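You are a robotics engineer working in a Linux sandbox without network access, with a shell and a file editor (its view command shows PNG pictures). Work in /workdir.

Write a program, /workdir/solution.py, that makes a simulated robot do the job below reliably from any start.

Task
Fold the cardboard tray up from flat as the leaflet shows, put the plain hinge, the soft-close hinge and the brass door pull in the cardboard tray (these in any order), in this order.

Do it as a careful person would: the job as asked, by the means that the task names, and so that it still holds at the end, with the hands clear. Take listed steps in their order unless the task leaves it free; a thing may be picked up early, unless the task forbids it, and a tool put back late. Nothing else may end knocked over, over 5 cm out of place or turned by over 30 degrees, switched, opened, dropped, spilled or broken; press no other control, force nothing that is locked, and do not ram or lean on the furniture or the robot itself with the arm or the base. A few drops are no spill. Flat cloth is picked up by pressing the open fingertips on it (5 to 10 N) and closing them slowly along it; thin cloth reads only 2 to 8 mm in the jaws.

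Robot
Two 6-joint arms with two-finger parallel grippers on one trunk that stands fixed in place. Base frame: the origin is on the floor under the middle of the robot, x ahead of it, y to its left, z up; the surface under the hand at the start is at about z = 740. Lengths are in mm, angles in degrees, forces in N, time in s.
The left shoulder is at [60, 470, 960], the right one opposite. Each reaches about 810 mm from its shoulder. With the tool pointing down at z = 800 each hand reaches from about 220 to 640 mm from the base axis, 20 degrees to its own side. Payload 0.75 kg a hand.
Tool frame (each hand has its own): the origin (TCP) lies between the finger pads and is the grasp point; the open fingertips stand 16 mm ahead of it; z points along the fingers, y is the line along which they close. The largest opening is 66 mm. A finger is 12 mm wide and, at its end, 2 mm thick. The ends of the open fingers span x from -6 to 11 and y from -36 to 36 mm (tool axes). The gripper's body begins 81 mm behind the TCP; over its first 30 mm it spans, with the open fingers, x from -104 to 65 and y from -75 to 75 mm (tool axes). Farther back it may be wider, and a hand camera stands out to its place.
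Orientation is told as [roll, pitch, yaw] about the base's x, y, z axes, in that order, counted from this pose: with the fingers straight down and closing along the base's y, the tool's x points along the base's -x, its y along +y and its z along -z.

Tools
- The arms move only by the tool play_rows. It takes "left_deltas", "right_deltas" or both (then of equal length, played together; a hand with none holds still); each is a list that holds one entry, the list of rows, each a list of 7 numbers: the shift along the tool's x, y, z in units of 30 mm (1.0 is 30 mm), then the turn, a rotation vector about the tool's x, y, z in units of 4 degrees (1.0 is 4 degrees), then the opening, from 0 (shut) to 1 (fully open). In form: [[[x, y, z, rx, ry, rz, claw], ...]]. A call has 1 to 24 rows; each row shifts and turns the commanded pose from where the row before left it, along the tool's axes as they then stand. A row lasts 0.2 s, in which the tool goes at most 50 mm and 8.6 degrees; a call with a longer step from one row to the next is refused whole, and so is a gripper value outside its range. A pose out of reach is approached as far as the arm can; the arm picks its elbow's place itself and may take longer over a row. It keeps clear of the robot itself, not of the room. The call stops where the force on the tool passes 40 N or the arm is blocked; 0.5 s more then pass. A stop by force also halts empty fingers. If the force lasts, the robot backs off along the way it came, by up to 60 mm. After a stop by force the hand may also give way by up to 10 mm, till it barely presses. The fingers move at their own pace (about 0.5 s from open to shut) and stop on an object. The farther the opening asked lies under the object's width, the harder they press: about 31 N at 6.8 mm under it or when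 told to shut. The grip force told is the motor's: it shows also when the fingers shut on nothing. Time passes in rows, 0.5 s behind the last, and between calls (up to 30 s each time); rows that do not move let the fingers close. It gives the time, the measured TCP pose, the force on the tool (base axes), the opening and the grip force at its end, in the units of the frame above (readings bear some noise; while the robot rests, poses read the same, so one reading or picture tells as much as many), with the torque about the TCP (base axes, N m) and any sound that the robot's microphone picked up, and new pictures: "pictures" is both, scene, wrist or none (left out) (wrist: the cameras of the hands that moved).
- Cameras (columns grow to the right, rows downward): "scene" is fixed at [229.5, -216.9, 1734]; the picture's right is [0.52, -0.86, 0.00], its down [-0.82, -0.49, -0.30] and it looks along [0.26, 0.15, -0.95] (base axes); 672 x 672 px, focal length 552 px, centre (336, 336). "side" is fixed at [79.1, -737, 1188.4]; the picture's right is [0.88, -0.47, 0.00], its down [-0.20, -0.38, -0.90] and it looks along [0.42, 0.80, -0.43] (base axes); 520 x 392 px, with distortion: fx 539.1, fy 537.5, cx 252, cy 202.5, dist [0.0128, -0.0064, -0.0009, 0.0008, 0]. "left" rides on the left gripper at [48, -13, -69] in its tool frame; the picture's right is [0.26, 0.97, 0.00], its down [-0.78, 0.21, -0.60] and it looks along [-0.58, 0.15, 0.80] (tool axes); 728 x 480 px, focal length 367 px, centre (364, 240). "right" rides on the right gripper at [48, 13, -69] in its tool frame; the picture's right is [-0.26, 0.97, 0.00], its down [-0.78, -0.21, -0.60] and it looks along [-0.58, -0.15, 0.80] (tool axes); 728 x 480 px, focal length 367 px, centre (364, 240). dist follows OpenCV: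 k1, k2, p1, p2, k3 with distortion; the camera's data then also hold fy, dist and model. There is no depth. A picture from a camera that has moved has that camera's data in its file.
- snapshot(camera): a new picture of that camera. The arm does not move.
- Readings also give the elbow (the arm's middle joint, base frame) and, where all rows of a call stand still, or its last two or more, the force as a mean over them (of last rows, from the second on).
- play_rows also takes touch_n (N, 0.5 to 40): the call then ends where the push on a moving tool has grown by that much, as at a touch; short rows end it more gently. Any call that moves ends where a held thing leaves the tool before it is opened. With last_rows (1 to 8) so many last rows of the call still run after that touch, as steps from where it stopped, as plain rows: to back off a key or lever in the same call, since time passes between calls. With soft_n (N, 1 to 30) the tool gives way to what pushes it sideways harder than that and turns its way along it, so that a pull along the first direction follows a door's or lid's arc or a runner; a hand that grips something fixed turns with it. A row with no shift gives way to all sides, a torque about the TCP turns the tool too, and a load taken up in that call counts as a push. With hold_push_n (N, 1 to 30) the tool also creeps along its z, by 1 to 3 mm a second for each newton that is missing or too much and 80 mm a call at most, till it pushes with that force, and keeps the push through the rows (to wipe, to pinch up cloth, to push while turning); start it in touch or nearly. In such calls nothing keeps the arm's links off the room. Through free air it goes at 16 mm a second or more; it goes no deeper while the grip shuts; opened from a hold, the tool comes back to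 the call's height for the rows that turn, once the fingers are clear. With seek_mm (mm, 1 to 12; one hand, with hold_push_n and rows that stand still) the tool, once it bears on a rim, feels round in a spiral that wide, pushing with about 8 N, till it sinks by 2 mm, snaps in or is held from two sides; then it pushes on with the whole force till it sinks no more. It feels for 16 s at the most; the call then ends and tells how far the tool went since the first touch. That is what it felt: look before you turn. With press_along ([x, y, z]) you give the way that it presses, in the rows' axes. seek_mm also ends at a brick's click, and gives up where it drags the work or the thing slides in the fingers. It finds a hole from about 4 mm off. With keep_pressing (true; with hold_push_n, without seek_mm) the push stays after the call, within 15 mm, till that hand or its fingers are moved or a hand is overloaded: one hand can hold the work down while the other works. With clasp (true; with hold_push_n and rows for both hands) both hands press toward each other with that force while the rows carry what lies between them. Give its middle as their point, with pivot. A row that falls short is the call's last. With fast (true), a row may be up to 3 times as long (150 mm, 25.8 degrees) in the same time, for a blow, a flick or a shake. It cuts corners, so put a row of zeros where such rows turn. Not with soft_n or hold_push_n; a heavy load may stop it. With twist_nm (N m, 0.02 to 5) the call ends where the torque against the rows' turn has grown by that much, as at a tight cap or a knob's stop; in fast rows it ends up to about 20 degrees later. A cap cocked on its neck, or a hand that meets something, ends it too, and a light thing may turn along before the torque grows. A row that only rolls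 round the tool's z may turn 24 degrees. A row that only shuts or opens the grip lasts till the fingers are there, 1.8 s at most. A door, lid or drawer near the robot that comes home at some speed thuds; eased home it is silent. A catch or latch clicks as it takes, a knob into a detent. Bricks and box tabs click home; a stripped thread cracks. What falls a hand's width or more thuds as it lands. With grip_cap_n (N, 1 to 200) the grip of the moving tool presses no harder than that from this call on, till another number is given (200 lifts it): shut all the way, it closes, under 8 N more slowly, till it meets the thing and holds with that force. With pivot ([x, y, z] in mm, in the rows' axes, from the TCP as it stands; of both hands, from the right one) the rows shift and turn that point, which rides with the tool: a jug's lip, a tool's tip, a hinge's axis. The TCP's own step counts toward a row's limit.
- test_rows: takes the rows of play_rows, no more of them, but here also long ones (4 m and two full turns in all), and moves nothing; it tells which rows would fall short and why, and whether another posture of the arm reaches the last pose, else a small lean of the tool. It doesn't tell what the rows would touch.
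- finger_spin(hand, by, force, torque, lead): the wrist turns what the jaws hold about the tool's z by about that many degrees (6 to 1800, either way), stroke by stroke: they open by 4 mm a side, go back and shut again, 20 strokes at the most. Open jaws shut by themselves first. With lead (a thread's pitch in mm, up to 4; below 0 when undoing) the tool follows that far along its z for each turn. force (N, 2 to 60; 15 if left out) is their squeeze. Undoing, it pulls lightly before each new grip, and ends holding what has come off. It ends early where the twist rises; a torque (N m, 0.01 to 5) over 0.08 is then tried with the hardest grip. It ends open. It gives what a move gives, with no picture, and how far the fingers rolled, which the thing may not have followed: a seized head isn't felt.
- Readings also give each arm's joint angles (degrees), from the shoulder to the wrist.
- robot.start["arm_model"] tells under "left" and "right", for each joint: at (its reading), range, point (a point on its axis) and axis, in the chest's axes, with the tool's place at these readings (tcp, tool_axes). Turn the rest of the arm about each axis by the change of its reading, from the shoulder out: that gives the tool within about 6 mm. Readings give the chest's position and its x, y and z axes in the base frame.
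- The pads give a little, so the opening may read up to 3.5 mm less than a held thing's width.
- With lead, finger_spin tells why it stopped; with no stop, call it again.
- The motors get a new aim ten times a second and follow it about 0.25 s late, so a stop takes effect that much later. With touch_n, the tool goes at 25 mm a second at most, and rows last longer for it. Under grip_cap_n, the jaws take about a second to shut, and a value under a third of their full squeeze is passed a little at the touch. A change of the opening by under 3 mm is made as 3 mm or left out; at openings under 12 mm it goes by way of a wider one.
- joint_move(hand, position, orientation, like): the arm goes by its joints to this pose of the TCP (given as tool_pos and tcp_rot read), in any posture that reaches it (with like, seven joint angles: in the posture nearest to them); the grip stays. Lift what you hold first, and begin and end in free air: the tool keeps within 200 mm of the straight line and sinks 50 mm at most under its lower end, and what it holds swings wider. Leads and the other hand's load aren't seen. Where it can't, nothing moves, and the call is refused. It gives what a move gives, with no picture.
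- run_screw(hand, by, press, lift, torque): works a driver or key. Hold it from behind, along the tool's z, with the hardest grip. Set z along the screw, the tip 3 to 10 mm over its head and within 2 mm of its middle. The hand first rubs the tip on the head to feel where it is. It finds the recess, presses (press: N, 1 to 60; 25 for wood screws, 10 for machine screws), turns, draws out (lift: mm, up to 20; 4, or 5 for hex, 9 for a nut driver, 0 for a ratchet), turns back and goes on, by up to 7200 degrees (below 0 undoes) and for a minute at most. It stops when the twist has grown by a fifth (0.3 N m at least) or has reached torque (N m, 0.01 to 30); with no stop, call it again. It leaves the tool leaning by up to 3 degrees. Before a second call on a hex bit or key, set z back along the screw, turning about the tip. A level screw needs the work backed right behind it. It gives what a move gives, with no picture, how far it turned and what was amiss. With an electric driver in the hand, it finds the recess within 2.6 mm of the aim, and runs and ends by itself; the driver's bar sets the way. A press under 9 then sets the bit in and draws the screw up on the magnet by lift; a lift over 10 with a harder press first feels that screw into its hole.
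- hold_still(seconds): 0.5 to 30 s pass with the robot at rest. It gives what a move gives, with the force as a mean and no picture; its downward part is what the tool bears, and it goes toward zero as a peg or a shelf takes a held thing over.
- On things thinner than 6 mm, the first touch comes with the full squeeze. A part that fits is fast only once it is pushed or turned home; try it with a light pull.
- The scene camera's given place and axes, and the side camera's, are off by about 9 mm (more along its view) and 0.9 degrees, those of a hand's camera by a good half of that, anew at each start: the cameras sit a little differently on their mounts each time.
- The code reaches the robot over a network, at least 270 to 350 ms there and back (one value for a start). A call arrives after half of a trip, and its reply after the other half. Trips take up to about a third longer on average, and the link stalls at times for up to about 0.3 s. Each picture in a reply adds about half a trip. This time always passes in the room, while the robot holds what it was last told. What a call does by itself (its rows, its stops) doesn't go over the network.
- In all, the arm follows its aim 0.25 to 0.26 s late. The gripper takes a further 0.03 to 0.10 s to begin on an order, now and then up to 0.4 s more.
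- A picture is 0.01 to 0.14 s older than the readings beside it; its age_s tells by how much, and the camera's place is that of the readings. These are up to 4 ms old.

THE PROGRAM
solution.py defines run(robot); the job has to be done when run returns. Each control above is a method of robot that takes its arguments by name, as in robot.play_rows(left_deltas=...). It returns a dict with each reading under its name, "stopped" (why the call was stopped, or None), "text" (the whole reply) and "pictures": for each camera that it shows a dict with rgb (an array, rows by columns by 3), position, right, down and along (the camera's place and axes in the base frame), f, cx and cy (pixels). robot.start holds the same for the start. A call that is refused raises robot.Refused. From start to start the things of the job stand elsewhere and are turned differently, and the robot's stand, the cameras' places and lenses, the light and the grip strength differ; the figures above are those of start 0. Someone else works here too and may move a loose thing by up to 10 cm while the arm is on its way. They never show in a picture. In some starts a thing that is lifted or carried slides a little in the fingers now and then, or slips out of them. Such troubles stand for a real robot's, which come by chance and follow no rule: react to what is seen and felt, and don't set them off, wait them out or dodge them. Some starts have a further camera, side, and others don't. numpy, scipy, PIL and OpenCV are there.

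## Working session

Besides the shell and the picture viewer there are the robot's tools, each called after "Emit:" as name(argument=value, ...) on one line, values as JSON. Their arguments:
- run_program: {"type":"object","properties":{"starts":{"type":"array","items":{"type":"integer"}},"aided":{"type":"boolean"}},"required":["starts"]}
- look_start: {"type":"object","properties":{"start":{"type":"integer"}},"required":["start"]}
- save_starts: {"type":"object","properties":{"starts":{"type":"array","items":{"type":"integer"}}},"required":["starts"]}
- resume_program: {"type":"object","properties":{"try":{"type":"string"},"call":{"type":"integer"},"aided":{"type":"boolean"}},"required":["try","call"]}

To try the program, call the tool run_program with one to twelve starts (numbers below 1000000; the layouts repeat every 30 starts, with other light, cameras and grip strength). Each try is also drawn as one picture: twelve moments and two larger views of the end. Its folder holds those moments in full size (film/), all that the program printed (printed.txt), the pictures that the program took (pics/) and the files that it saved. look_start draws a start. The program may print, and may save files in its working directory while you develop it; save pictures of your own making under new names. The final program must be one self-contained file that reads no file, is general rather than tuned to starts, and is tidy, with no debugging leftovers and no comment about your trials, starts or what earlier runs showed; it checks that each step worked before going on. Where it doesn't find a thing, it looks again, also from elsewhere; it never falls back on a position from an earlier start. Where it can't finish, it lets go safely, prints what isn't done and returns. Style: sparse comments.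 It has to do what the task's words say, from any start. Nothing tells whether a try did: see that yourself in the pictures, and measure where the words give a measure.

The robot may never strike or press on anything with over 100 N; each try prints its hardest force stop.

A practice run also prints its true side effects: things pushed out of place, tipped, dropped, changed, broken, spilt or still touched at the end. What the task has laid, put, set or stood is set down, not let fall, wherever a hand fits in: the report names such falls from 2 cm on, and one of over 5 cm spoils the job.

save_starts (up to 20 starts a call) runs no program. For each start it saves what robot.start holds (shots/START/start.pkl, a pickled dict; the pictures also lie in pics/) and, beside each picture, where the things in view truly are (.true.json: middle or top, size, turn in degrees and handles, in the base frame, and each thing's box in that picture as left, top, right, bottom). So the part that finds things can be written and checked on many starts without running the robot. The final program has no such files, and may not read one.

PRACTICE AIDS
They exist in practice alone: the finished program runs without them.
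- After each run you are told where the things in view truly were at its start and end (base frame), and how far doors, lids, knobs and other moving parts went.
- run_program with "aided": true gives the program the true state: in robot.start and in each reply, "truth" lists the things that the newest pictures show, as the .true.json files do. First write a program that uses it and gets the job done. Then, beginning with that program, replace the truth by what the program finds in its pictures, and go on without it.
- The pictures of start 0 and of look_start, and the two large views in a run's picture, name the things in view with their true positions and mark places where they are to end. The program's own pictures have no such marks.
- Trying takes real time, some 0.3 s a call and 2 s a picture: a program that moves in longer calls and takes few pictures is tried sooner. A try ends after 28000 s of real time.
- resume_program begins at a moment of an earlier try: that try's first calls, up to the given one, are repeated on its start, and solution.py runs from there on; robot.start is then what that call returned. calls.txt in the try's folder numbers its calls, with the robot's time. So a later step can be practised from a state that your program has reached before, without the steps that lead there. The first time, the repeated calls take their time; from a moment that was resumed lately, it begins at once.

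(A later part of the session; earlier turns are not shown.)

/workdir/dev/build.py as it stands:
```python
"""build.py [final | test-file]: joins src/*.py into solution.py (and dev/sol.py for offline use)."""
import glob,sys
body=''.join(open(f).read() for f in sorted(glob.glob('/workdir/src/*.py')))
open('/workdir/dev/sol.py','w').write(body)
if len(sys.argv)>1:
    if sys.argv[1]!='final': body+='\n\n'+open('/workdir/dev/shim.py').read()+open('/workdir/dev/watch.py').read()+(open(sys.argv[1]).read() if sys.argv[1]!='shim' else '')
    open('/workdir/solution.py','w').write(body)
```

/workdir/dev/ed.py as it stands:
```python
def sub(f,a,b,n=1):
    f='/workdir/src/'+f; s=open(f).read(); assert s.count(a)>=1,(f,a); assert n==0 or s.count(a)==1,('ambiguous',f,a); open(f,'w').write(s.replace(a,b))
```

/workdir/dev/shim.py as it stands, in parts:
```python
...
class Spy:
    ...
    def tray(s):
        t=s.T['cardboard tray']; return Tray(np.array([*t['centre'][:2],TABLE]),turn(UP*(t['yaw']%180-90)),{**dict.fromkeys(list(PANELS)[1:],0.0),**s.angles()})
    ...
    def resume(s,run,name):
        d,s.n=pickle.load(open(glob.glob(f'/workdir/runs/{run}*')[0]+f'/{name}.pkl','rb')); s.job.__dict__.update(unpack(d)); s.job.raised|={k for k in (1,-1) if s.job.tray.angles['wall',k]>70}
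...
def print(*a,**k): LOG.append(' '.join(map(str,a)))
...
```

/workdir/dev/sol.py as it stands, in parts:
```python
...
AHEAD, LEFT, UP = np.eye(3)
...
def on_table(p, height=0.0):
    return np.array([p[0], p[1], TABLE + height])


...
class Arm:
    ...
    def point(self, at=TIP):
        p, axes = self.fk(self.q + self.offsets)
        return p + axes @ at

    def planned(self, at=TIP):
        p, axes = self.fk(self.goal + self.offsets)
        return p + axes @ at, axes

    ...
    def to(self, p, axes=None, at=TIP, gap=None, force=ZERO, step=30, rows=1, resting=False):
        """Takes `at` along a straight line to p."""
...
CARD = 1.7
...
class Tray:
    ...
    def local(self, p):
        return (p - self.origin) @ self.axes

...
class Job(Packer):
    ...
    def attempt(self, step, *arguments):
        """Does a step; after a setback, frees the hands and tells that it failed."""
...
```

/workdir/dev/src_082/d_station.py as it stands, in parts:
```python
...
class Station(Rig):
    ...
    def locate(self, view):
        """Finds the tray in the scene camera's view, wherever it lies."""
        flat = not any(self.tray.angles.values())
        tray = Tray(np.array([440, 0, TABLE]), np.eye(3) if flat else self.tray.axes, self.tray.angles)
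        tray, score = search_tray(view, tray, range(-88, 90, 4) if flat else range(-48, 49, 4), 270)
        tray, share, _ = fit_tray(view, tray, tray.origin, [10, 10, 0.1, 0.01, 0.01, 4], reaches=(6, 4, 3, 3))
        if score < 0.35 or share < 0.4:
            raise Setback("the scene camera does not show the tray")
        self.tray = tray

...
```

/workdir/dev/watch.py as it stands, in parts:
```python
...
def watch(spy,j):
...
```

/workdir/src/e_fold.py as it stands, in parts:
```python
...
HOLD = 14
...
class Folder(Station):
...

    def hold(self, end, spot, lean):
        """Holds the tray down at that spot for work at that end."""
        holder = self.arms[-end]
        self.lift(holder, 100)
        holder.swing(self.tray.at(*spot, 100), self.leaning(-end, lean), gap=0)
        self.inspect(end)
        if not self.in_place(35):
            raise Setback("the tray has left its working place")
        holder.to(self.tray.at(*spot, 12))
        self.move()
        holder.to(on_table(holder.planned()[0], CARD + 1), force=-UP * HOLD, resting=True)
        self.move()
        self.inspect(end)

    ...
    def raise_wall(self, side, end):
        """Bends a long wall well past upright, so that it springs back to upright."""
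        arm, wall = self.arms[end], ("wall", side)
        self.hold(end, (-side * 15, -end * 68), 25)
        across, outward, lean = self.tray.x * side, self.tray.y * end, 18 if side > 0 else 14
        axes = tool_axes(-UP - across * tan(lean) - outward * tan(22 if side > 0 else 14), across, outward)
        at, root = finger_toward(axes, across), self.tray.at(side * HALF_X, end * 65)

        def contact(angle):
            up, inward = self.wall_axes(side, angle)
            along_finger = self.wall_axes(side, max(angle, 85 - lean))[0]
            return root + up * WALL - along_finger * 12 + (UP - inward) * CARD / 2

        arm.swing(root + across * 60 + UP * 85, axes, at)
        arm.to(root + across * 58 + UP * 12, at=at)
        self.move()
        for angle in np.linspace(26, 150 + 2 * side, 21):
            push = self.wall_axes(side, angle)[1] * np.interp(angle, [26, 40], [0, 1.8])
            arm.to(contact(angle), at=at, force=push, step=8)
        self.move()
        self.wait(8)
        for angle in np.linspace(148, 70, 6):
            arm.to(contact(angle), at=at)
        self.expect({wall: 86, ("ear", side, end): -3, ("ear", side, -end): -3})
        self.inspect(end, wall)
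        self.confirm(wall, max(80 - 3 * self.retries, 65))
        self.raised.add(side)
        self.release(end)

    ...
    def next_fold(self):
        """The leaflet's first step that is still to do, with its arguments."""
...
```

```bash
cd /workdir/runs; for r in 086_start147 086_start148 086_start149; do echo "#### $r"; grep -B7 -A1 "^raise_wall" $r/log.txt | cut -c1-160; done; echo; grep -B8 -A22 "^close_end" 086_start147/log.txt | cut -c1-170; grep -B6 -A14 "^pack" 086_start149/log.txt | cut -c1-170;  grep -B4 "^close_end" 086_start142/log.txt | cut -c1-170
```

```text
#### 086_start147
look-1 121 s0.89 [1.8 3.9 0.4] -1.0 w-36/26 e+-28/30
look-1 132 s0.93 [1.1 2.6 0. ] -0.5 w-35/26 w+27/28 e+-29/30
look-1 136 s0.92 [ 0.6  2.  -0.3] -0.3 w-36/26 w+21/21 e+-8/10
== m138 start_wall(1, -1) True
look+1 140 s0.92 [ 0.6  5.7 -0.7] -0.2 w-27/26 w+22/21 e-+17/18
look+1 143 s0.91 [ 0.5  4.8 -0.6] -0.1 w-27/26 w+22/21 e-+17/19
look+1 148 s0.80 [-2.8  5.2 -1.5] -0.6 w-54/55 w+18/21 e-+-3/19
raise_wall: the wall crease stands at only 54 degrees
== m150 raise_wall(-1, 1) False
#### 086_start148
look+1 161 s0.96 [-2.  -1.5  0.2] -0.6 w-21/20 w+28/26 e-+7/8
look+1 164 s0.99 [-1.4 -1.7  0.2] -0.6 w-21/20 w+27/26 e-+7/8
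look+1 169 s0.91 [-1.  -0.9  0.3] -0.4 w-85/86 w+27/26 e-+-3/-2
== m171 raise_wall(-1, 1) True
look-1 173 s0.98 [ 0.9 -1.3  0.2] -0.4 w-85/86 w+26/26 e---7/-6 e+-11/12
look-1 176 s1.00 [ 0.7 -1.3  0.4] -0.4 w-85/86 w+26/26 e---7/-6 e+-11/12
look-1 181 s0.92 [ 0.4 -1.5  0.4] -0.1 w-86/86 w+78/80 e---7/-6 e+-9/10
raise_wall: the wall crease stands at only 78 degrees
== m183 raise_wall(1, -1) False
#### 086_start149
look+1 161 s0.94 [ 1.1 -1.3  0.7] -0.8 w-22/21 w+27/26 e-+6/8
look+1 164 s0.99 [ 1.1 -1.4  0.7] -0.8 w-22/21 w+26/26 e-+6/8
look+1 169 s0.91 [ 1.3 -1.3  1.5] -0.6 w-86/87 w+25/26 e-+-3/-2
== m171 raise_wall(-1, 1) True
look-1 173 s0.87 [ 4.2 -0.5  0.1] -0.8 w-86/87 w+26/26 e---10/-9 e+-11/12
look-1 176 s0.96 [ 3.9 -0.6  0.3] -0.8 w-85/87 w+26/26 e---10/-9 e+-11/12
look-1 181 s0.86 [ 4.4 -1.5  0.2] -1.0 w-86/87 w+74/75 e---9/-9 e+--3/11
raise_wall: the wall crease stands at only 74 degrees
== m183 raise_wall(1, -1) False

look-1 236 s0.95 [1.8 3.1 0.6] -0.5 w-86/88 w+84/86 e---12/-11 e+--3/-3
look-1 247 s0.94 [1.9 3.4 0.6] -0.6 w-87/88 w+84/86 e--87/90 e+--3/-3 i-3/0
look-1 256 s0.94 [ 2.2  3.2 -0.4] -0.6 w-86/88 w+85/86 e--87/90 e+-87/89 t--3/1
== m258 fold_ears(-1,) True
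look+1 260 s0.89 [-0.7  5.  -1.5] -0.3 w-92/88 w+86/86 e-+87/88 e++87/89 t+-7/1 i+6/0
look+1 263 s0.85 [-0.9  4.5 -1.5] -0.3 w-92/88 w+85/86 e-+87/88 e++87/89 t+-8/1 i+7/0
look+1 271 s0.93 [-3.1  5.3 -0.7] -0.6 w-92/88 w+85/86 e-+87/88 e++87/89 t+5/3 i+6/13
look+1 278 s0.90 [-2.1  7.7 -0. ] -0.7 w-92/88 w+83/86 e-+87/90 e++87/89 o+48/50 t+8/51 i+63/17
close_end: the inner wall does not close up
== m287 close_end(1,) False
locate 290 s0.98 [405.    0.8] -11.7 e[-2.  -4.2]
look+1 292 s0.82 [-6.6  8.5 -0.2] -1.0 w-92/88 w+89/86 e-+87/89 e++87/88 o+49/52 t+44/57 i+77/40
look-1 294 s0.78 [ 3.1  3.8 -5.1] -0.4 w-92/88 w+88/86 e--87/90 e+-87/89 o--4/0 i-4/0
== m294 look_over() True
locate 296 s0.84 [405.5   0.3] -11.7 e[-1.5 -4.7]
  stock 296 p(478,386,2)e(2,-4,0)z14 h(528,-458,98)e(-4,-4,-1)z14 h(378,-432,-56)e(-5,-3,0)z10
locate 304 s0.85 [405.3   1. ] -11.5 e[-1.7 -4. ]
  stock 304 p(478,386,2)e(2,-4,0)z14 h(528,-458,98)e(-4,-4,-1)z14 h(378,-432,-56)e(-5,-3,0)z10
locate 312 s0.83 [405.    0.7] -10.3 e[-2.  -4.3]
  stock 312 p(478,386,2)e(2,-4,0)z14 h(528,-458,98)e(-4,-4,-1)z14 h(378,-432,-56)e(-5,-3,0)z10
== m312 make_room() True
look+1 314 s0.80 [ 0.2  5.6 -0.5] -0.5 w-89/88 w+83/86 e-+81/89 e++87/88 o+51/51 t+25/57 i+71/40
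look-1 316 s0.97 [ 2.1  3.9 -0.8] -0.5 w-86/88 w+85/86 e--87/90 e+-87/89
== m316 review() True
look+1 318 s0.86 [-1.4  8.2 -0.4] -0.7 w-91/88 w+84/86 e-+81/89 e++87/88 o+49/51 t+26/57 i+72/40
look+1 321 s0.90 [-1.7  8.4 -0. ] -0.6 w-92/88 w+84/86 e-+80/89 e++87/88 o+48/51 t+26/57 i+72/40
  > heard: click, click
look+1 337 s0.82 [-3.9  5.  -0.4] -1.0 w-89/88 w+85/87 e-+84/90 e++88/90 o+91/90 t+88/95 i+92/85
== m337 close_end(1,) True
look-1 339 s0.97 [ 2.6  3.  -0.6] -1.0 w-86/88 w+86/87 e--87/90 e+-87/89
look-1 342 s0.99 [ 2.4  2.9 -0.6] -1.0 w-86/88 w+86/87 e--87/90 e+-87/89 t--3/1
  held 375 brass [-0.4 -0.2  0.8] tilt 1 w 11.4
== m378 pack() True
locate 381 s0.75 [402.1   3.6] -7.3 e[-1.9 -0.4]
  stock 389 p(402,4,-8)e(-2,2,-1)z16 h(456,-394,72)e(-8,0,-1)z10 h(544,-436,82)e(-2,-2,-3)z14
  seen 391 0.79 h(460,-392,72)e(-4,2,-1)z10
  take 395 [-2.7 -1.9  4.9] w 0.0 26.5 lean 0
pack: the fingers hold nothing
== m397 pack() False
locate 399 s0.74 [402.1   3.7] -7.3 e[-1.9 -0.3]
  stock 407 p(402,4,-8)e(-2,2,-1)z16 h(502,-320,72)e(-8,0,0)z10 h(544,-436,84)e(-2,-2,-1)z14
  seen 409 0.77 h(506,-318,72)e(-4,2,0)z10
  take 414 [ 1.7  3.9 10.6] w 16.2 33.1 lean 0
locate 416 s0.76 [402.1   3.4] -7.3 e[-1.9 -0.6]
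  held 417 plain [ 0.5 -0.6 -1.9] tilt 0 w 16.2
== m420 pack() True
locate 423 s0.76 [402.1   3.4] -7.2 e[-1.9 -0.6]
  stock 431 p(402,4,-8)e(-2,2,-1)z16 h(392,-44,-8)e(-3,3,0)z12 h(544,-436,84)e(-2,-2,-1)z14
  seen 433 0.80 h(542,-432,84)e(-4,2,-1)z14
  take 436 [-0.2  2.   4.4] w 43.2 32.8 lean 0
locate 438 s0.76 [402.1   3.5] -7.3 e[-1.9 -0.5]
  held 439 soft- [ -1.5   0.6 -12.1] tilt 11 w 43.2
== m260 close_end(1,) True
look-1 262 s1.00 [ 1.3 -3.1 -0.2] 0.4 w-86/88 w+86/87 e--87/88 e+-88/89
look-1 265 s0.99 [ 1.3 -4.  -0.2] 0.4 w-86/88 w+86/87 e--87/88 e+-88/89
look-1 273 s0.99 [ 2.3 -3.6 -0.5] 0.3 w-87/88 w+86/88 e--87/88 e+-88/89 i-2/4
close_end: the end flap still lies flat
```

```bash
cd /workdir/runs; for r in 086_start147 086_start148 086_start149; do echo "#### $r"; grep "^locate\|^raise_wall\|== m.*raise" $r/log.txt | head -14| cut -c1-160; done; cat ../dev/o20.py
```

```text
#### 086_start147
locate 3 s0.91 [412.9 -78.8] 14.8 e[-13.1   9.2]
locate 40 s0.91 [412.8 -78.8] 14.8 e[-13.2   9.2]
locate 42 s0.92 [423.4 -91.8] 14.6 e[-2.6 -3.8]
locate 55 s0.92 [423.4 -91.8] 14.6 e[-2.6 -3.8]
locate 63 s0.88 [402.9  -0.5] -7.4 e[-1.1 -3.5]
raise_wall: the wall crease stands at only 54 degrees
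== m150 raise_wall(-1, 1) False
locate 152 s0.85 [418.1  -8.7] -15.7 e[-1.9 -3.7]
locate 158 s0.87 [418.2  -8.7] -15.7 e[-1.8 -3.7]
locate 166 s0.86 [406.3   1.9] -9.7 e[-0.7 -4.1]
== m193 raise_wall(-1, 1) True
== m205 raise_wall(1, -1) True
locate 290 s0.98 [405.    0.8] -11.7 e[-2.  -4.2]
locate 296 s0.84 [405.5   0.3] -11.7 e[-1.5 -4.7]
#### 086_start148
locate 3 s0.48 [524.   31.8] -7.7 e[20.  10.8]
locate 42 s0.47 [524.1  31.8] -7.7 e[20.1 10.8]
locate 44 s1.00 [504.1  22.6] -8.0 e[0.1 1.6]
locate 55 s1.00 [504.1  22.6] -8.0 e[0.1 1.6]
locate 66 s1.00 [504.1  22.6] -8.0 e[0.1 1.6]
locate 82 s1.00 [504.1  22.6] -8.0 e[0.1 1.6]
locate 90 s1.00 [402.1   0.8] -8.1 e[0.1 0.8]
== m171 raise_wall(-1, 1) True
raise_wall: the wall crease stands at only 78 degrees
== m183 raise_wall(1, -1) False
locate 185 s1.00 [399.6   3.9] -13.1 e[-0.4  1.9]
locate 191 s1.00 [399.8   3.8] -13.1 e[-0.2  1.8]
locate 199 s1.00 [403.7  -0.7] -8.0 e[-0.3  1.3]
== m215 raise_wall(1, -1) True
#### 086_start149
locate 2 s0.70 [417.1  -1.2] 14.1 e[-4.9 -8.2]
locate 39 s0.71 [417.   -1.2] 14.1 e[-5.  -8.2]
locate 41 s0.93 [419.8   8.6] 13.0 e[-2.2  1.6]
locate 55 s0.93 [419.8   8.6] 13.0 e[-2.2  1.6]
locate 69 s0.93 [419.8   8.6] 13.0 e[-2.2  1.6]
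locate 85 s0.85 [408.7   1.9] -6.4 e[-2.3  0.9]
== m171 raise_wall(-1, 1) True
raise_wall: the wall crease stands at only 74 degrees
== m183 raise_wall(1, -1) False
locate 185 s0.89 [405.5   0.9] -9.0 e[-2.5  1.9]
locate 191 s0.96 [406.    0.7] -9.1 e[-2.   1.7]
== m215 raise_wall(1, -1) True
locate 358 s0.76 [402.1   3.3] -7.3 e[-1.9 -0.7]
locate 374 s0.75 [402.1   3.3] -7.3 e[-1.9 -0.7]
import sys; from off import *
L=load(sys.argv[1]); ns=list(map(int,sys.argv[2:])); ims=[]
for l in L:
    if l['n'] in ns:
        j=job(l); 
        v=j.scene_view() if l['cam']=='scene' else j.hand_view(j.arms[1 if l['cam']=='left' else -1])
        im=overlay(v,j.tray); cv2.putText(im,str(l['n']),(5,20),0,0.7,(0,255,255),2); ims.append(im)
sheet(ims,2,0.9)
```

```bash
cd /workdir; cat src/b_vision.py src/c_calib.py
```

```text
# ---------------------------------------------------------------- the tray's shape

CARD = 1.7
HALF_X, HALF_Y, WALL = 70.9, 105.8, 52.6
EAR_ROOT, EAR_END = 103.4, 170.3
TOP_ROOT, INNER_ROOT, FLAP_END = 157.8, 162.6, 213.6


def blank_panels():
    """Each panel by name: its parent, its crease (outward direction and distance) and its outline."""
    def mirrored(*half):
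        return np.array([*half, *[(-x, y) for x, y in half[::-1]]])

    panels = {"floor": (None, None, None, mirrored((HALF_X, -HALF_Y), (HALF_X, HALF_Y)))}
    for side in (-1, 1):
        wall = np.array([(HALF_X, -EAR_ROOT), (123.5, -EAR_ROOT), (123.5, EAR_ROOT), (HALF_X, EAR_ROOT)])
        panels["wall", side] = "floor", side * AHEAD, HALF_X, wall * [side, 1]
    for end in (-1, 1):
        ear = np.array([(73, EAR_ROOT), (121.5, EAR_ROOT), (119, 147.5), (106, EAR_END), (77.5, EAR_END), (73, 166.5)])
        for side in (-1, 1):
            panels["ear", side, end] = ("wall", side), end * LEFT, EAR_ROOT, ear * [side, end]
        inner = mirrored((69.5, INNER_ROOT), (66.5, FLAP_END), (53, FLAP_END), (51, 215.3), (24, 215.3), (22, FLAP_END))
        panels["outer", end] = "floor", end * LEFT, HALF_Y, mirrored((72, HALF_Y), (72, TOP_ROOT)) * [1, end]
        panels["top", end] = ("outer", end), end * LEFT, TOP_ROOT, mirrored((70, TOP_ROOT), (70, INNER_ROOT)) * [1, end]
        panels["inner", end] = ("top", end), end * LEFT, INNER_ROOT, inner * [1, end]
    return panels


def rim_samples(outline):
    """Points along an outline, each followed by a point ahead of it and one outside of it."""
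    inside_left = np.sign(cv2.contourArea(outline.astype("f4"), oriented=True))
    samples = []
    for a, b in zip(outline, np.roll(outline, -1, 0)):
        length, d = norm(b - a), unit(b - a)
        if length > 9:
            for t in np.linspace(2, length - 2, int(length / 4)):
                samples += [a + d * t, a + d * (t + 0.5), a + d * t + 0.5 * inside_left * d[::-1] * [1, -1]]
    return np.array(samples)


PANELS = blank_panels()
OUTLINES = {name: panel[3] for name, panel in PANELS.items()}
RIMS = {name: rim_samples(outline) for name, outline in OUTLINES.items()}


class Tray:
    """The tray's pose and the angles of its creases."""

    def __init__(self, origin, axes, angles=None):
        self.origin, self.axes = origin, axes
        self.x, self.y = axes[:, 0], axes[:, 1]
        self.yaw = heading(self.x)
        self.angles = dict(angles or dict.fromkeys(list(PANELS)[1:], 0.0))

    def at(self, x, y, z=0.0):
        return self.origin + self.axes @ [x, y, z]

    def local(self, p):
        return (p - self.origin) @ self.axes

    def moved(self, motion, pivot):
        r = turn(motion[3:6])
        return Tray(pivot + r @ (self.origin - pivot) + motion[:3], r @ self.axes, self.angles)

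    def bent(self, angles):
        return Tray(self.origin, self.axes, {**self.angles, **angles})

    def bend(self, end):
        """How far an end's inner wall is bent over from its outer wall."""
        return self.angles["top", end] + self.angles["inner", end]

    def place(self, shapes, eye):
        """Puts points given on the flat blank on the faces that are turned to the eye."""
        frames, placed = {"floor": (self.at(0, 0, CARD / 2), self.axes)}, []
        for name, (parent, outward, distance, _) in PANELS.items():
            if parent:
                origin, axes = frames[parent]
                bent = axes @ turn(np.cross(outward, UP) * self.angles[name])
                frames[name] = origin + (axes - bent) @ outward * distance, bent
            origin, axes = frames[name]
            face = axes[:, 2] * np.sign((eye - origin) @ axes[:, 2]) * CARD / 2
            placed.append(origin + face + shapes[name] @ axes[:, :2].T)
        return placed


# ---------------------------------------------------------------- pictures

def hand_camera(arm, mount):
    """The hand camera's place and axes in the tool frame."""
    axes = np.array([[0.2559 * arm.end, 0.9667, 0], [-0.7756, 0.2053 * arm.end, -0.5968],
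                     [-0.577, 0.1527 * arm.end, 0.8023]]).T
    return np.array([47.8, -12.7 * arm.end, -69.8]) + mount[:3], turn(mount[3:]) @ axes


def ramp(image, low, high):
    return np.clip((image - low) / (high - low), 0, 1).astype("f4")


def sample(image, points, outside=0):
    points = points.astype("f4")
    return cv2.remap(image, points[..., 0], points[..., 1], cv2.INTER_LINEAR, borderValue=outside)


def neutral_warmth(picture):
    """The log of red over blue on the grey table."""
    rgb = cv2.GaussianBlur(picture["rgb"].astype("f4"), (0, 0), 1.2)
    warmth, light = np.log((rgb[..., 0] + 12) / (rgb[..., 2] + 12)), rgb.mean(2)
    counts, bins = np.histogram(warmth[(light > 50) & (light < 150)], 30, (-0.3, 0.2))
    return bins[np.convolve(counts, [1, 2, 3, 2, 1], "same").argmax()] + 0.01


class View:
    """A picture with the camera's pose, and how much each pixel looks like card."""

    def __init__(self, picture, neutral, eye=ZERO, axes=np.eye(3)):
        self.eye, self.axes, self.neutral = eye, axes, neutral
        self.focal = np.array([picture["f"], picture.get("fy", picture["f"])])
        self.centre = np.array([picture["cx"], picture["cy"]])
        self.rgb = cv2.GaussianBlur(picture["rgb"].astype("f4"), (0, 0), 0.7)
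        red, blue = self.rgb[..., 0] + 12, (self.rgb[..., 2] + 12) * np.exp(neutral)
        self.tint = (red - blue).astype("f4")
        glare = ramp(red / np.percentile(red, 99.9), 0.85, 0.95)
        warmth = (np.log(red / blue) + glare * min(neutral, 0)) * (1 + 0.65 * glare)
        self.card = cv2.GaussianBlur(ramp(warmth, 0.14, 0.26) * ramp(self.tint, 10, 20), (0, 0), 0.6)
        self.hidden = np.zeros_like(self.tint)

    def pixels(self, camera_points):
        return self.centre + self.focal * camera_points[..., :2] / np.maximum(camera_points[..., 2:], 1)

    def project(self, points):
        return self.pixels((points - self.eye) @ self.axes)

    def ground(self, pixels, height=0.0):
        rays = np.concatenate([(pixels - self.centre) / self.focal, np.ones_like(pixels[..., :1])], -1) @ self.axes.T
        return self.eye + rays * (TABLE + height - self.eye[2]) / np.minimum(rays[..., 2:], -1e-3)

    def draw(self, polygons):
        mask = np.zeros(self.card.shape, "u1")
        for polygon in polygons:
            points, kept = (polygon - self.eye) @ self.axes, []
            for a, b in zip(points, np.roll(points, -1, 0)):
                if a[2] > 20:
                    kept.append(a)
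                if (a[2] > 20) != (b[2] > 20):
                    kept.append(a + (b - a) * (20 - a[2]) / (b[2] - a[2]))
            if kept:
                cv2.fillPoly(mask, [np.round(self.pixels(np.array(kept)) * 8).astype("i4")], 1, shift=3)
        return mask.astype("f4")

    def silhouette(self, tray):
        return self.draw(tray.place(OUTLINES, self.eye))

    def hide(self, corners):
        ahead = corners[(corners - self.eye) @ self.axes[:, 2] > 20]
        if len(ahead) > 2:
            cv2.fillConvexPoly(self.hidden, cv2.convexHull(self.project(ahead).astype("i4")), 1)

    def hide_hand(self, p, axes, gap=OPEN, slack=0.0):
        """Masks a hand's fingers and, given some slack, the rest of it."""
        def taper(*sections):
            return np.array([(x, y, z) for z, xs, ys in sections
                             for x in np.add(xs, [-slack, slack]) for y in np.add(ys, [-slack, slack])])

        inner = gap / 2 - 1.5
        finger = taper((18 + slack, (-3, 11), (inner, inner + 5.5)), (-30, (-22, 22), (inner, inner + 28.5)))
        parts = [finger, finger * [1, -1, 1]]
        if slack:
            parts += [taper((-30, (-22, 22), (-inner - 28, inner + 28)), (-81, (-104, 68), (-75, 75))),
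                      taper((-81, (-104, 68), (-75, 75)), (-230, (-60, 60), (-60, 60)))]
        for part in parts:
            self.hide(p + part @ axes.T)

    def find_edges(self, points, normals, reach):
        """How far along each normal the card ends, and whether it does so clearly."""
        steps = np.arange(-reach - 3, reach + 3.01, 0.5)
        line = points[:, None] + normals[:, None] * steps[:, None]
        tint, card, hidden = sample(self.tint, line), sample(self.card, line), sample(self.hidden, line, 1)
        drop = (tint[:, 4:-8] - tint[:, 8:-4]) / (np.abs(tint[:, :-12]) + 15)
        score = drop * card[:, :-12] * (1 - card[:, 12:]) * (hidden[:, :-12] + hidden[:, 12:] == 0)
        best = np.clip(score.argmax(1), 1, score.shape[1] - 2)
        before, peak, after = (score[np.arange(len(best)), best + k] for k in (-1, 0, 1))
        fraction = np.clip(0.5 * (before - after) / np.minimum(before - 2 * peak + after, -1e-6), -1, 1)
        return steps[best + 6] + 0.5 * fraction, (peak > 0.12) & (peak >= np.maximum(before, after))


def rim_normals(pixels):
    points, ahead, outside = pixels[0::3], pixels[1::3], pixels[2::3]
    normals = unit(ahead - points)[:, ::-1] * [1, -1]
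    return points, normals * np.sign(((outside - points) * normals).sum(1))[:, None]


def fit_tray(view, tray, pivot, spread, creases=(), reaches=(20, 12, 8, 5, 3, 3)):
    """Fits the tray's outline to the card's edges, by a motion about the pivot and some creases.

    Returns the tray, the share of its visible outline that was found, and the motion's covariance.
    """
    def varied(x):
        return tray.moved(x, pivot).bent({c: tray.angles[c] + d for c, d in zip(creases, x[6:])})

    def rim(x):
        return np.vstack(varied(x).place(RIMS, view.eye))

    prior = np.diag(np.r_[spread, [6.0] * len(creases)] ** -2.0)
    x, information, share = np.zeros(len(prior)), prior, 0.0
    for reach in reaches:
        placed = rim(x)
        points, normals = rim_normals(view.project(placed))
        covered = np.maximum(view.silhouette(varied(x)), view.hidden)
        probes = points[:, None] + normals[:, None] * np.array([2.0, 5.0])[:, None]
        visible = (sample(covered, probes, 1).max(1) < 0.3) & ((placed[::3] - view.eye) @ view.axes[:, 2] > 30)
        shifts, clear = view.find_edges(points, normals, reach)
        used = visible & clear
        if used.sum() < 25:
            return tray, 0.0, np.linalg.inv(prior)[:6, :6]
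        targets = (points + normals * shifts[:, None])[used]

        def misses(x):
            return ((view.project(rim(x)[::3][used]) - targets) * normals[used]).sum(1)

        miss = misses(x)
        slope = np.column_stack([(misses(x + d) - miss) / 0.01 for d in 0.01 * np.eye(len(x))])
        for _ in range(4):
            weights = 1 / (1 + (miss / (reach / 4)) ** 2) / max(reach / 3, 1.5) ** 2
            information = slope.T @ (slope * weights[:, None]) + prior
            change = -np.linalg.solve(information, slope.T @ (weights * miss) + prior @ x)
            x, miss = x + change, miss + slope @ change
        share = (np.abs(miss) < 1.5).sum() / visible.sum()
    return varied(x), share, np.linalg.inv(information)[:6, :6]


def flap_angles(end, outer, bend):
    top = np.clip(0.73 * (bend - 60), 0, 90)
    return {("outer", end): outer, ("top", end): top, ("inner", end): bend - top}


def scan_crease(tray, crease, sights):
    """Tries a crease, or a whole end flap, at all angles; keeps it as it is unless another suits clearly better.

    Each sight is a view with the tray as it stands in that view.
    """
    def score(option):
        return sum(float((vote * view.silhouette(seen.bent(option.angles))).sum())
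                   for vote, (view, seen) in zip(votes, sights))

    votes = [(2 * view.card - 1) * (1 - view.hidden) for view, _ in sights]
    if crease[0] == "outer":
        options = [flap_angles(crease[1], outer, bend) for outer in range(0, 91, 6)
                   for bend in range(0, 181, 10) if bend > 0.8 * outer - 10]
    else:
        options = [{crease: angle} for angle in range(0, 100, 4)
                   if crease[0] == "ear" or abs(angle - tray.angles[crease]) > 18]
    best = max(map(tray.bent, options), key=score)
    return best if score(best) > score(tray) + 150 else tray


def search_tray(view, tray, yaws, reach):
    """Slides the tray's silhouette over a plan of the table; returns the best place and its score."""
    def plan(image, half, outside):
        xs = np.arange(-half, half + 1, 3.0)
        grid = on_table(tray.origin) + xs[:, None, None] * AHEAD + xs[None, :, None] * LEFT
        seen = (grid - view.eye) @ view.axes[:, 2] > 30
        return np.where(seen, sample(image, view.project(grid), outside), outside).astype("f4")

    votes, found = plan((2 * view.card - 1) * (1 - view.hidden), 252 + reach // 3 * 3, 0), []
    for yaw in yaws:
        turned = tray.moved(np.array([0, 0, 0, 0, 0, yaw]), tray.origin)
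        shape = np.zeros((169, 169), "u1")
        for polygon in turned.place(OUTLINES, view.eye):
            shadow = view.eye + (polygon - view.eye) * (TABLE - view.eye[2]) / (polygon[:, 2:] - view.eye[2])
            cv2.fillPoly(shape, [np.round(((shadow - tray.origin)[:, 1::-1] / 3 + 84) * 8).astype("i4")], 1, shift=3)
        template = 2.0 * shape - cv2.dilate(shape, np.ones((9, 9), "u1"))
        scores = cv2.matchTemplate(votes, template.astype("f4"), cv2.TM_CCORR) / np.abs(template).sum()
        cell = np.array(np.unravel_index(scores.argmax(), scores.shape)) - reach // 3
        found.append((scores.max(), turned.moved(np.r_[3.0 * cell, 0, 0, 0, 0], ZERO)))
    return max(found, key=lambda f: f[0])[::-1]


def find_edging(view, tray):
    """Points round the table's front edging, which is coloured like card."""
    card = view.card * (1 - view.silhouette(tray))
    xs, ys = np.arange(170, 340.0)[:, None, None], np.arange(-420, 421, 6.0)[:, None]
    plans = [on_table(ZERO) + xs * AHEAD + ys * (LEFT + AHEAD * tan(yaw)) for yaw in np.arange(-3, 3.1, 0.5)]
    profile, plan = max(((sample(card, view.project(plan)).mean(1), plan) for plan in plans), key=lambda f: norm(f[0]))
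    band = plan[(profile > max(0.15, profile.max() / 2)) & (np.abs(xs.ravel() - xs.flat[profile.argmax()]) < 20)]
    return np.vstack([band - AHEAD * 5, band + AHEAD * 5]).reshape(-1, 3)


# ---------------------------------------------------------------- calibration

def hand_view(arm, picture, q, gap=OPEN):
    p, axes = arm.fk(q + arm.offsets)
    eye, camera = hand_camera(arm, arm.mount)
    view = View(picture, arm.neutral, p + axes @ eye, axes @ camera)
    view.hide_hand(p, axes, gap)
    view.pivot = p + axes @ TIP
    return view


def finger_rim():
    """Like rim_samples, for the open fingers' ends in the tool frame; the third point lies inside."""
    samples = []
    for finger in (-1, 1):
        edges = [((8.77, 34.95, 16.36), (0.2, 0.42, -1), range(2, 32, 2), (-1, -1, 0)),
                 ((8.77, 33, 16.36), (-1, 0, 0), range(2, 9), (0, 0, -1)),
                 ((-1.17, 33, 16.36), (-0.35, 0.09, -1), range(2, 32, 2), (1, 0, 0))]
        for start, along, steps, inward in edges:
            for k in steps:
                p = np.array(start) + k * np.array(along)
                samples += [v * [1, finger, 1] for v in (p, p + 0.1 * np.array(along), p + 0.3 * np.array(inward))]
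    return np.array(samples)


FINGER_RIM = finger_rim()


def finger_pixels(view, arm, mount):
    eye, axes = hand_camera(arm, mount)
    return view.pixels((FINGER_RIM - eye) @ axes)


def find_fingers(arm, pictures):
    """Finds the fingers' ends against the card; returns the misses of a camera mount, in pixels."""
    views = [View(picture, arm.neutral) for picture in pictures]
    view = views[0]
    view.tint = np.max([v.tint for v in views], 0)
    view.card = ramp(view.tint, 20, 40)
    points, normals = rim_normals(finger_pixels(view, arm, np.zeros(6)))
    eye, axes = hand_camera(arm, np.zeros(6))
    shifts = np.array(list(itertools.product(np.arange(-18, 18.1, 1.25), repeat=3)))
    pixels = view.pixels((FINGER_RIM[::3] - eye - shifts[:, None]) @ axes)
    contrast = sum(sample(view.card, pixels - k * normals) - sample(view.card, pixels + k * normals) for k in (3, 7))
    arm.mount = np.r_[shifts[contrast.sum(1).argmax()], ZERO]
    points, normals = rim_normals(finger_pixels(view, arm, arm.mount))
    offsets, clear = view.find_edges(points, normals, 6)
    if clear.mean() < 0.5:
        raise Setback(f"the {arm.name} fingers do not show against the card")
    targets = points + normals * offsets[:, None]
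    return lambda mount: ((finger_pixels(view, arm, mount)[::3] - targets) * normals).sum(1)[clear]


class Calibration:
    """Solves for the joints' offsets, the cameras' mounts and the blank's pose from pictures of the blank."""

    def __init__(self, arms, tray):
        self.arms, self.guess, self.tray = list(arms), tray, tray
        self.x = np.zeros(27)
        self.fingers, self.sightings = {}, []

    def unpack(self, x):
        tray = self.guess.moved(np.array([x[24], x[25], 0, 0, 0, x[26]]), self.guess.origin)
        return tray, {arm: x[12 * i:12 * i + 12].reshape(2, 6) for i, arm in enumerate(self.arms)}

    def misses(self, x):
        tray, hands = self.unpack(x)
        misses = [x / (2 * ([1.2, 0.6, 0.6, 2.5, 2, 2] + [5] * 3 + [0.6] * 3) + [25, 25, 2])]
        misses += [fingers(hands[arm][1]) for arm, fingers in self.fingers.items()]
        for arm, q, view, seen, whiten in self.sightings:
            p, axes = arm.fk(q + hands[arm][0])
            eye, camera = hand_camera(arm, hands[arm][1])
            to_view = view.axes @ (axes @ camera).T
            expected = Tray(view.eye + to_view @ (tray.origin - p - axes @ eye), to_view @ tray.axes, tray.angles)
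            shift = seen.at(*expected.local(view.pivot)) - view.pivot
            misses.append(whiten @ np.r_[shift, turn_of(seen.axes @ expected.axes.T)])
        return np.concatenate(misses)

    def add_hand(self, arm, shots):
        """Takes in one hand's (picture, joint readings); returns how many of them showed the blank."""
        arm.neutral = np.median([neutral_warmth(picture) for picture, _ in shots])
        self.fingers[arm] = find_fingers(arm, [picture for picture, _ in shots])
        first = 12 * self.arms.index(arm)
        self.x[first + 6:first + 12] = arm.mount
        count = 0
        for picture, q in shots:
            view, start = hand_view(arm, picture, q), self.tray
            if count < 2:
                start = search_tray(view, start, range(-12, 13, 2), 120)[0]
            seen, share, covariance = fit_tray(view, start, view.pivot, [15, 15, 15, 3, 3, 3],
                                               reaches=(30, 20, 12, 8, 5, 3, 3))
            if share > 0.55:
                covariance += np.diag([0.7] * 3 + [0.2] * 3) ** 2
                self.sightings.append((arm, q, view, seen, np.linalg.inv(np.linalg.cholesky(covariance))))
                self.x = least_squares(self.misses, self.x, loss="soft_l1", f_scale=2, max_nfev=8).x
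                self.tray, hands = self.unpack(self.x)
                for hand, (offsets, mount) in hands.items():
                    hand.offsets, hand.mount = offsets, mount
                count += 1
        return count
```

```bash
cd /workdir/dev; python3 - <<'E'
from ed import sub
sub('e_fold.py',"def hold(self, end, spot, lean):","def hold(self, end, spot, lean, force=HOLD):")
sub('e_fold.py',"holder.to(on_table(holder.planned()[0], CARD + 1), force=-UP * HOLD, resting=True)","holder.to(on_table(holder.planned()[0], CARD + 1), force=-UP * force, resting=True)")
sub('e_fold.py',"self.hold(end, (-side * 15, -end * 68), 25)","self.hold(end, (-side * 15, -end * 68), 25, force=22)")
sub('d_station.py',"""        if score < 0.35 or share < 0.4:
""","""        calibrated = self.scene_fix.any()
        if score < 0.35 or calibrated and share < 0.4:
""")
E
cat > x12.py <<'E'
def test(spy):
    j=spy.job=Job(spy); spy.resume('086_start147','m138'); watch(spy,j)
    for k in range(2):
        j.attempt(*j.next_fold()); t=spy.tray(); print('*',t.origin,t.yaw,spy.F)
E
python3 build.py x12.py
```

```text
(no output)
```

Emit:
resume_program(try="086_start147", call=138, aided=true)

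```text
start 147: the program ran to its end; ended at 420 s after 21 calls; force stops 1, the hardest at 40 N; side effects: none; picture: runs/087_start147/film.png
truly, at the start (base frame, mm): cardboard tray middle [426.0, -88.0, 741.0], turned 105.0 degrees; plain hinge middle [349.0, -348.0, 750.0], turned -56.0 degrees; cardboard tray inside top [422.0, -89.0, 742.0], turned 105.0 degrees; soft-close hinge middle [532.0, -454.0, 754.0], turned 99.0 degrees; brass door pull middle [476.0, 390.0, 754.0], turned 2.0 degrees; cardboard tray right inner wall middle [377.0, 94.0, 741.0], turned to 0.0 degrees (shut 90.0, open 0.0); cardboard tray right wall top middle [384.0, 67.0, 741.0], turned to 0.0 degrees (shut 90.0, open 0.0); cardboard tray right outer wall middle [391.0, 39.0, 741.0], turned to 0.0 degrees (shut 90.0, open 0.0); cardboard tray right back ear middle [298.0, 18.0, 741.0], turned to 0.0 degrees (shut 90.0, open 0.0); cardboard tray right front ear middle [483.0, 67.0, 741.0], turned to 0.0 degrees (shut 90.0, open 0.0); cardboard tray left back ear middle [368.0, -243.0, 741.0], turned to 0.0 degrees (shut 90.0, open 0.0); cardboard tray back wall middle [332.0, -113.0, 741.0], turned to 0.0 degrees (shut 90.0, open 0.0); cardboard tray left inner wall middle [475.0, -270.0, 741.0], turned to 0.0 degrees (shut 90.0, open 0.0); cardboard tray left wall top middle [467.0, -243.0, 741.0], turned to 0.0 degrees (shut 90.0, open 0.0); cardboard tray left outer wall middle [460.0, -215.0, 741.0], turned to 0.0 degrees (shut 90.0, open 0.0); cardboard tray front wall middle [519.0, -63.0, 741.0], turned to 0.0 degrees (shut 90.0, open 0.0)
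truly, at the end (base frame, mm): cardboard tray middle [376.0, 11.0, 741.0], turned 74.0 degrees; plain hinge middle [383.0, -429.0, 750.0], turned -56.0 degrees; cardboard tray inside top [372.0, 13.0, 742.0], turned 74.0 degrees; soft-close hinge middle [532.0, -454.0, 754.0], turned 99.0 degrees; brass door pull middle [476.0, 390.0, 754.0], turned 2.0 degrees; cardboard tray left front ear middle [412.0, -139.0, 766.0], turned to 10.5 degrees (shut 90.0, open 0.0); cardboard tray right outer wall middle [413.0, 138.0, 741.0], turned to 0.2 degrees (shut 90.0, open 0.0); cardboard tray right front ear middle [493.0, 118.0, 763.0], turned to -0.4 degrees (shut 90.0, open 0.0); cardboard tray right back ear middle [342.0, 162.0, 765.0], turned to -3.0 degrees (shut 90.0, open 0.0); cardboard tray front wall middle [455.0, -12.0, 764.0], turned to 63.1 degrees (shut 90.0, open 0.0); cardboard tray right wall top middle [421.0, 165.0, 741.0], turned to 0.1 degrees (shut 90.0, open 0.0); cardboard tray back wall middle [306.0, 32.0, 767.0], turned to 86.0 degrees (shut 90.0, open 0.0); cardboard tray right inner wall middle [429.0, 192.0, 741.0], turned to 0.2 degrees (shut 90.0, open 0.0); cardboard tray left outer wall middle [339.0, -115.0, 741.0], turned to 0.1 degrees (shut 90.0, open 0.0); cardboard tray left wall top middle [331.0, -142.0, 741.0], turned to -0.3 degrees (shut 90.0, open 0.0); cardboard tray left inner wall middle [323.0, -169.0, 741.0], turned to 0.4 degrees (shut 90.0, open 0.0)
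truly, parts that move: cardboard tray right inner wall turns from 90 (shut) to 0 (open) degrees: 0 at the start, 0 to 0.2 on the way, 0.2 at the end; cardboard tray right wall top turns from 90 (shut) to 0 (open) degrees: 0 at the start, -0.2 to 0.8 on the way, 0.1 at the end; cardboard tray right outer wall turns from 90 (shut) to 0 (open) degrees: 0 at the start, 0 to 0.2 on the way, 0.2 at the end; cardboard tray right back ear turns from 90 (shut) to 0 (open) degrees: 0 at the start, -20.6 to 58.7 on the way, -3 at the end; cardboard tray right front ear turns from 90 (shut) to 0 (open) degrees: 0 at the start, -0.4 to 0.1 on the way, -0.4 at the end; cardboard tray left back ear turns from 90 (shut) to 0 (open) degrees: 0 at the start, -18.2 to 0 on the way, -5.3 at the end; cardboard tray back wall turns from 90 (shut) to 0 (open) degrees: 0 at the start, 0 to 145.7 on the way, 86 at the end; cardboard tray left inner wall turns from 90 (shut) to 0 (open) degrees: 0 at the start, 0 to 0.4 on the way, 0.4 at the end
* [404.  -1. 740.] -9.0 {'l': array([ 2.7, -1.7, -3.9]), 'r': array([ 6.1,  6.2, -3.4])}
  STOP 157 stopped in row 21 (left hand): the force on the tool passed its limit at 40 N (the readings are fro
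raise_wall: stopped in row 21 (left hand): the force on the tool passed its limit at 40 N (the readings are fr
* [376.  11. 740.] -16.0 {'l': array([ 0.5, -1.5, -5.2]), 'r': array([ 1.6,  1.5, -4.6])}
```

```bash
cd /workdir/runs; cat 087*/log.txt | cut -c1-200
```

```text
look+1 140 s0.92 [ 0.4  5.7 -0.6] -0.1 w-27/0 w+22/21 e-+17/18
look+1 143 s0.86 [ 0.3  5.8 -0.4] -0.1 w-27/26 w+22/21 e-+17/19
look+1 148 s0.83 [-0.7  4.5 -0.2] -0.1 w-85/86 w+21/21 e-+-4/-3
== m150 raise_wall(-1, 1) True
* [404.  -1. 740.] -9.0 {'l': array([ 2.7, -1.7, -3.9]), 'r': array([ 6.1,  6.2, -3.4])}
look-1 152 s0.87 [ 1.4  3.  -0.4] -0.3 w-85/86 w+21/21 e---5/-5 e+-8/10
look-1 155 s0.97 [ 1.1  2.8 -0.1] -0.3 w-85/86 w+21/21 e---5/-5 e+-8/10
  STOP 157 stopped in row 21 (left hand): the force on the tool passed its limit at 40 N (the readings are from {'l': array([-2.4,  1.6,  0.6]), 'r': array([-5.3, -3.4, -1.3])}
raise_wall: stopped in row 21 (left hand): the force on the tool passed its limit at 40 N (the readings are from after the stop)
== m159 raise_wall(1, -1) False
* [376.  11. 740.] -16.0 {'l': array([ 0.5, -1.5, -5.2]), 'r': array([ 1.6,  1.5, -4.6])}
```

```bash
cd /workdir/dev; sed -i 's/25, force=22)/25, force=17)/' ../src/e_fold.py; cat > x12.py <<'E'
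def test(spy):
    j=spy.job=Job(spy); spy.resume('086_start147','m138'); watch(spy,j)
    mv=j.move
    def move(**k):
        try: mv(**k)
        finally: print('*',spy.n,spy.F,[j.tray.local(a.point()) for a in j.arms.values()])
    j.move=move
    for k in range(2):
        j.attempt(*j.next_fold()); t=spy.tray(); print('*',t.origin,t.yaw,spy.F)
E
python3 build.py x12.py
```

```text
(no output)
```

Emit:
resume_program(try="086_start147", call=138, aided=true)

```text
start 147: the program ran to its end; ended at 429 s after 24 calls; force stops 0; side effects: none; picture: runs/088_start147/film.png
truly, at the start (base frame, mm): cardboard tray middle [426.0, -88.0, 741.0], turned 105.0 degrees; plain hinge middle [349.0, -348.0, 750.0], turned -56.0 degrees; cardboard tray inside top [422.0, -89.0, 742.0], turned 105.0 degrees; soft-close hinge middle [532.0, -454.0, 754.0], turned 99.0 degrees; brass door pull middle [476.0, 390.0, 754.0], turned 2.0 degrees; cardboard tray right inner wall middle [377.0, 94.0, 741.0], turned to 0.0 degrees (shut 90.0, open 0.0); cardboard tray right wall top middle [384.0, 67.0, 741.0], turned to 0.0 degrees (shut 90.0, open 0.0); cardboard tray right outer wall middle [391.0, 39.0, 741.0], turned to 0.0 degrees (shut 90.0, open 0.0); cardboard tray right back ear middle [298.0, 18.0, 741.0], turned to 0.0 degrees (shut 90.0, open 0.0); cardboard tray right front ear middle [483.0, 67.0, 741.0], turned to 0.0 degrees (shut 90.0, open 0.0); cardboard tray left back ear middle [368.0, -243.0, 741.0], turned to 0.0 degrees (shut 90.0, open 0.0); cardboard tray back wall middle [332.0, -113.0, 741.0], turned to 0.0 degrees (shut 90.0, open 0.0); cardboard tray left inner wall middle [475.0, -270.0, 741.0], turned to 0.0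 degrees (shut 90.0, open 0.0); cardboard tray left wall top middle [467.0, -243.0, 741.0], turned to 0.0 degrees (shut 90.0, open 0.0); cardboard tray left outer wall middle [460.0, -215.0, 741.0], turned to 0.0 degrees (shut 90.0, open 0.0); cardboard tray front wall middle [519.0, -63.0, 741.0], turned to 0.0 degrees (shut 90.0, open 0.0)
truly, at the end (base frame, mm): cardboard tray middle [422.0, -5.0, 741.0], turned 75.0 degrees; plain hinge middle [383.0, -429.0, 750.0], turned -56.0 degrees; cardboard tray inside top [418.0, -4.0, 742.0], turned 75.0 degrees; soft-close hinge middle [532.0, -454.0, 754.0], turned 99.0 degrees; brass door pull middle [476.0, 390.0, 754.0], turned 2.0 degrees; cardboard tray right inner wall middle [471.0, 176.0, 741.0], turned to 0.2 degrees (shut 90.0, open 0.0); cardboard tray left inner wall middle [372.0, -187.0, 742.0], turned to -0.0 degrees (shut 90.0, open 0.0); cardboard tray right wall top middle [464.0, 149.0, 741.0], turned to -0.1 degrees (shut 90.0, open 0.0); cardboard tray left wall top middle [379.0, -160.0, 742.0], turned to 1.2 degrees (shut 90.0, open 0.0); cardboard tray right back ear middle [386.0, 144.0, 765.0], turned to -3.0 degrees (shut 90.0, open 0.0); cardboard tray right outer wall middle [456.0, 122.0, 741.0], turned to 0.0 degrees (shut 90.0, open 0.0); cardboard tray left outer wall middle [387.0, -133.0, 741.0], turned to 0.5 degrees (shut 90.0, open 0.0); cardboard tray left back ear middle [312.0, -115.0, 765.0], turned to -8.6 degrees (shut 90.0, open 0.0); cardboard tray left front ear middle [475.0, -159.0, 755.0], turned to 10.2 degrees (shut 90.0, open 0.0); cardboard tray right front ear middle [548.0, 100.0, 750.0], turned to 0.0 degrees (shut 90.0, open 0.0); cardboard tray back wall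 middle [352.0, 14.0, 767.0], turned to 87.0 degrees (shut 90.0, open 0.0)
truly, parts that move: cardboard tray right inner wall turns from 90 (shut) to 0 (open) degrees: 0 at the start, 0 to 1.7 on the way, 0.2 at the end; cardboard tray right wall top turns from 90 (shut) to 0 (open) degrees: 0 at the start, -0.1 to 0.8 on the way, -0.1 at the end; cardboard tray right outer wall turns from 90 (shut) to 0 (open) degrees: 0 at the start, -2 to 0.3 on the way, 0 at the end; cardboard tray right back ear turns from 90 (shut) to 0 (open) degrees: 0 at the start, -24.1 to 18.9 on the way, -3 at the end; cardboard tray right front ear turns from 90 (shut) to 0 (open) degrees: 0 at the start, 0 to 0 on the way, 0 at the end; cardboard tray left back ear turns from 90 (shut) to 0 (open) degrees: 0 at the start, -22.4 to 0 on the way, -8.6 at the end; cardboard tray back wall turns from 90 (shut) to 0 (open) degrees: 0 at the start, 0 to 147 on the way, 87 at the end; cardboard tray left inner wall turns from 90 (shut) to 0 (open) degrees: 0 at the start, 0 to 0 on the way, -0 at the end
{'l': array([ 3.4, -2.2, -0.6]), 'r': array([ 0.9,  0.9, -5.3])} [array([-42.1, 199.3, 112.8]), array([ 
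* [420.  -5. 740.] -14.999999999999998 {'l': array([ 3.4, -2.2, -0.6]), 'r': array([ 0.9,  0.9, -5.3])}
* 151 {'l': array([-7.9,  5.3, -0.6]), 'r': array([-5.9, -5.5,  2.2])} [array([ -0.1, 197.4, 114.4]), array([ 
* 153 {'l': array([-6.9,  5. , -0.7]), 'r': array([1.3, 1.3, 2. ])} [array([  1. , 200.1, 114.8]), array([ 13.
* 154 {'l': array([-6.3,  3.5,  0.3]), 'r': array([-5. , -5. , 24.1])} [array([  1.2, 200.1, 114.8]), array([ 
* 156 {'l': array([-1.3, -0.1,  2.8]), 'r': array([-5.5, -4. , 24.2])} [array([-97.3,  67.7,  19.8]), array([ 
* 157 {'l': array([-11.3,  10.2,   7.5]), 'r': array([-3.9, -3.2, 21.6])} [array([-5.7, 66.6, 32.9]), array([ 
* 159 {'l': array([-8.3,  5.1,  0.6]), 'r': array([-3.8, -3. , 23.2])} [array([  0.6, 200.2, 115. ]), array([ 
* 161 {'l': array([-7.1,  3.7, -0.1]), 'r': array([ 0.5,  0.8, -6.1])} [array([ -3.8, 199.1, 115. ]), array([ 
* 162 {'l': array([-5.4,  3.9,  0.5]), 'r': array([ 5.1,  5.5, -4.2])} [array([ -3.2, 199. , 114.9]), array([ 
* [422.  -5. 740.] -14.999999999999998 {'l': array([-5.4,  3.9,  0.5]), 'r': array([ 5.1,  5.5, -4.2])}
```

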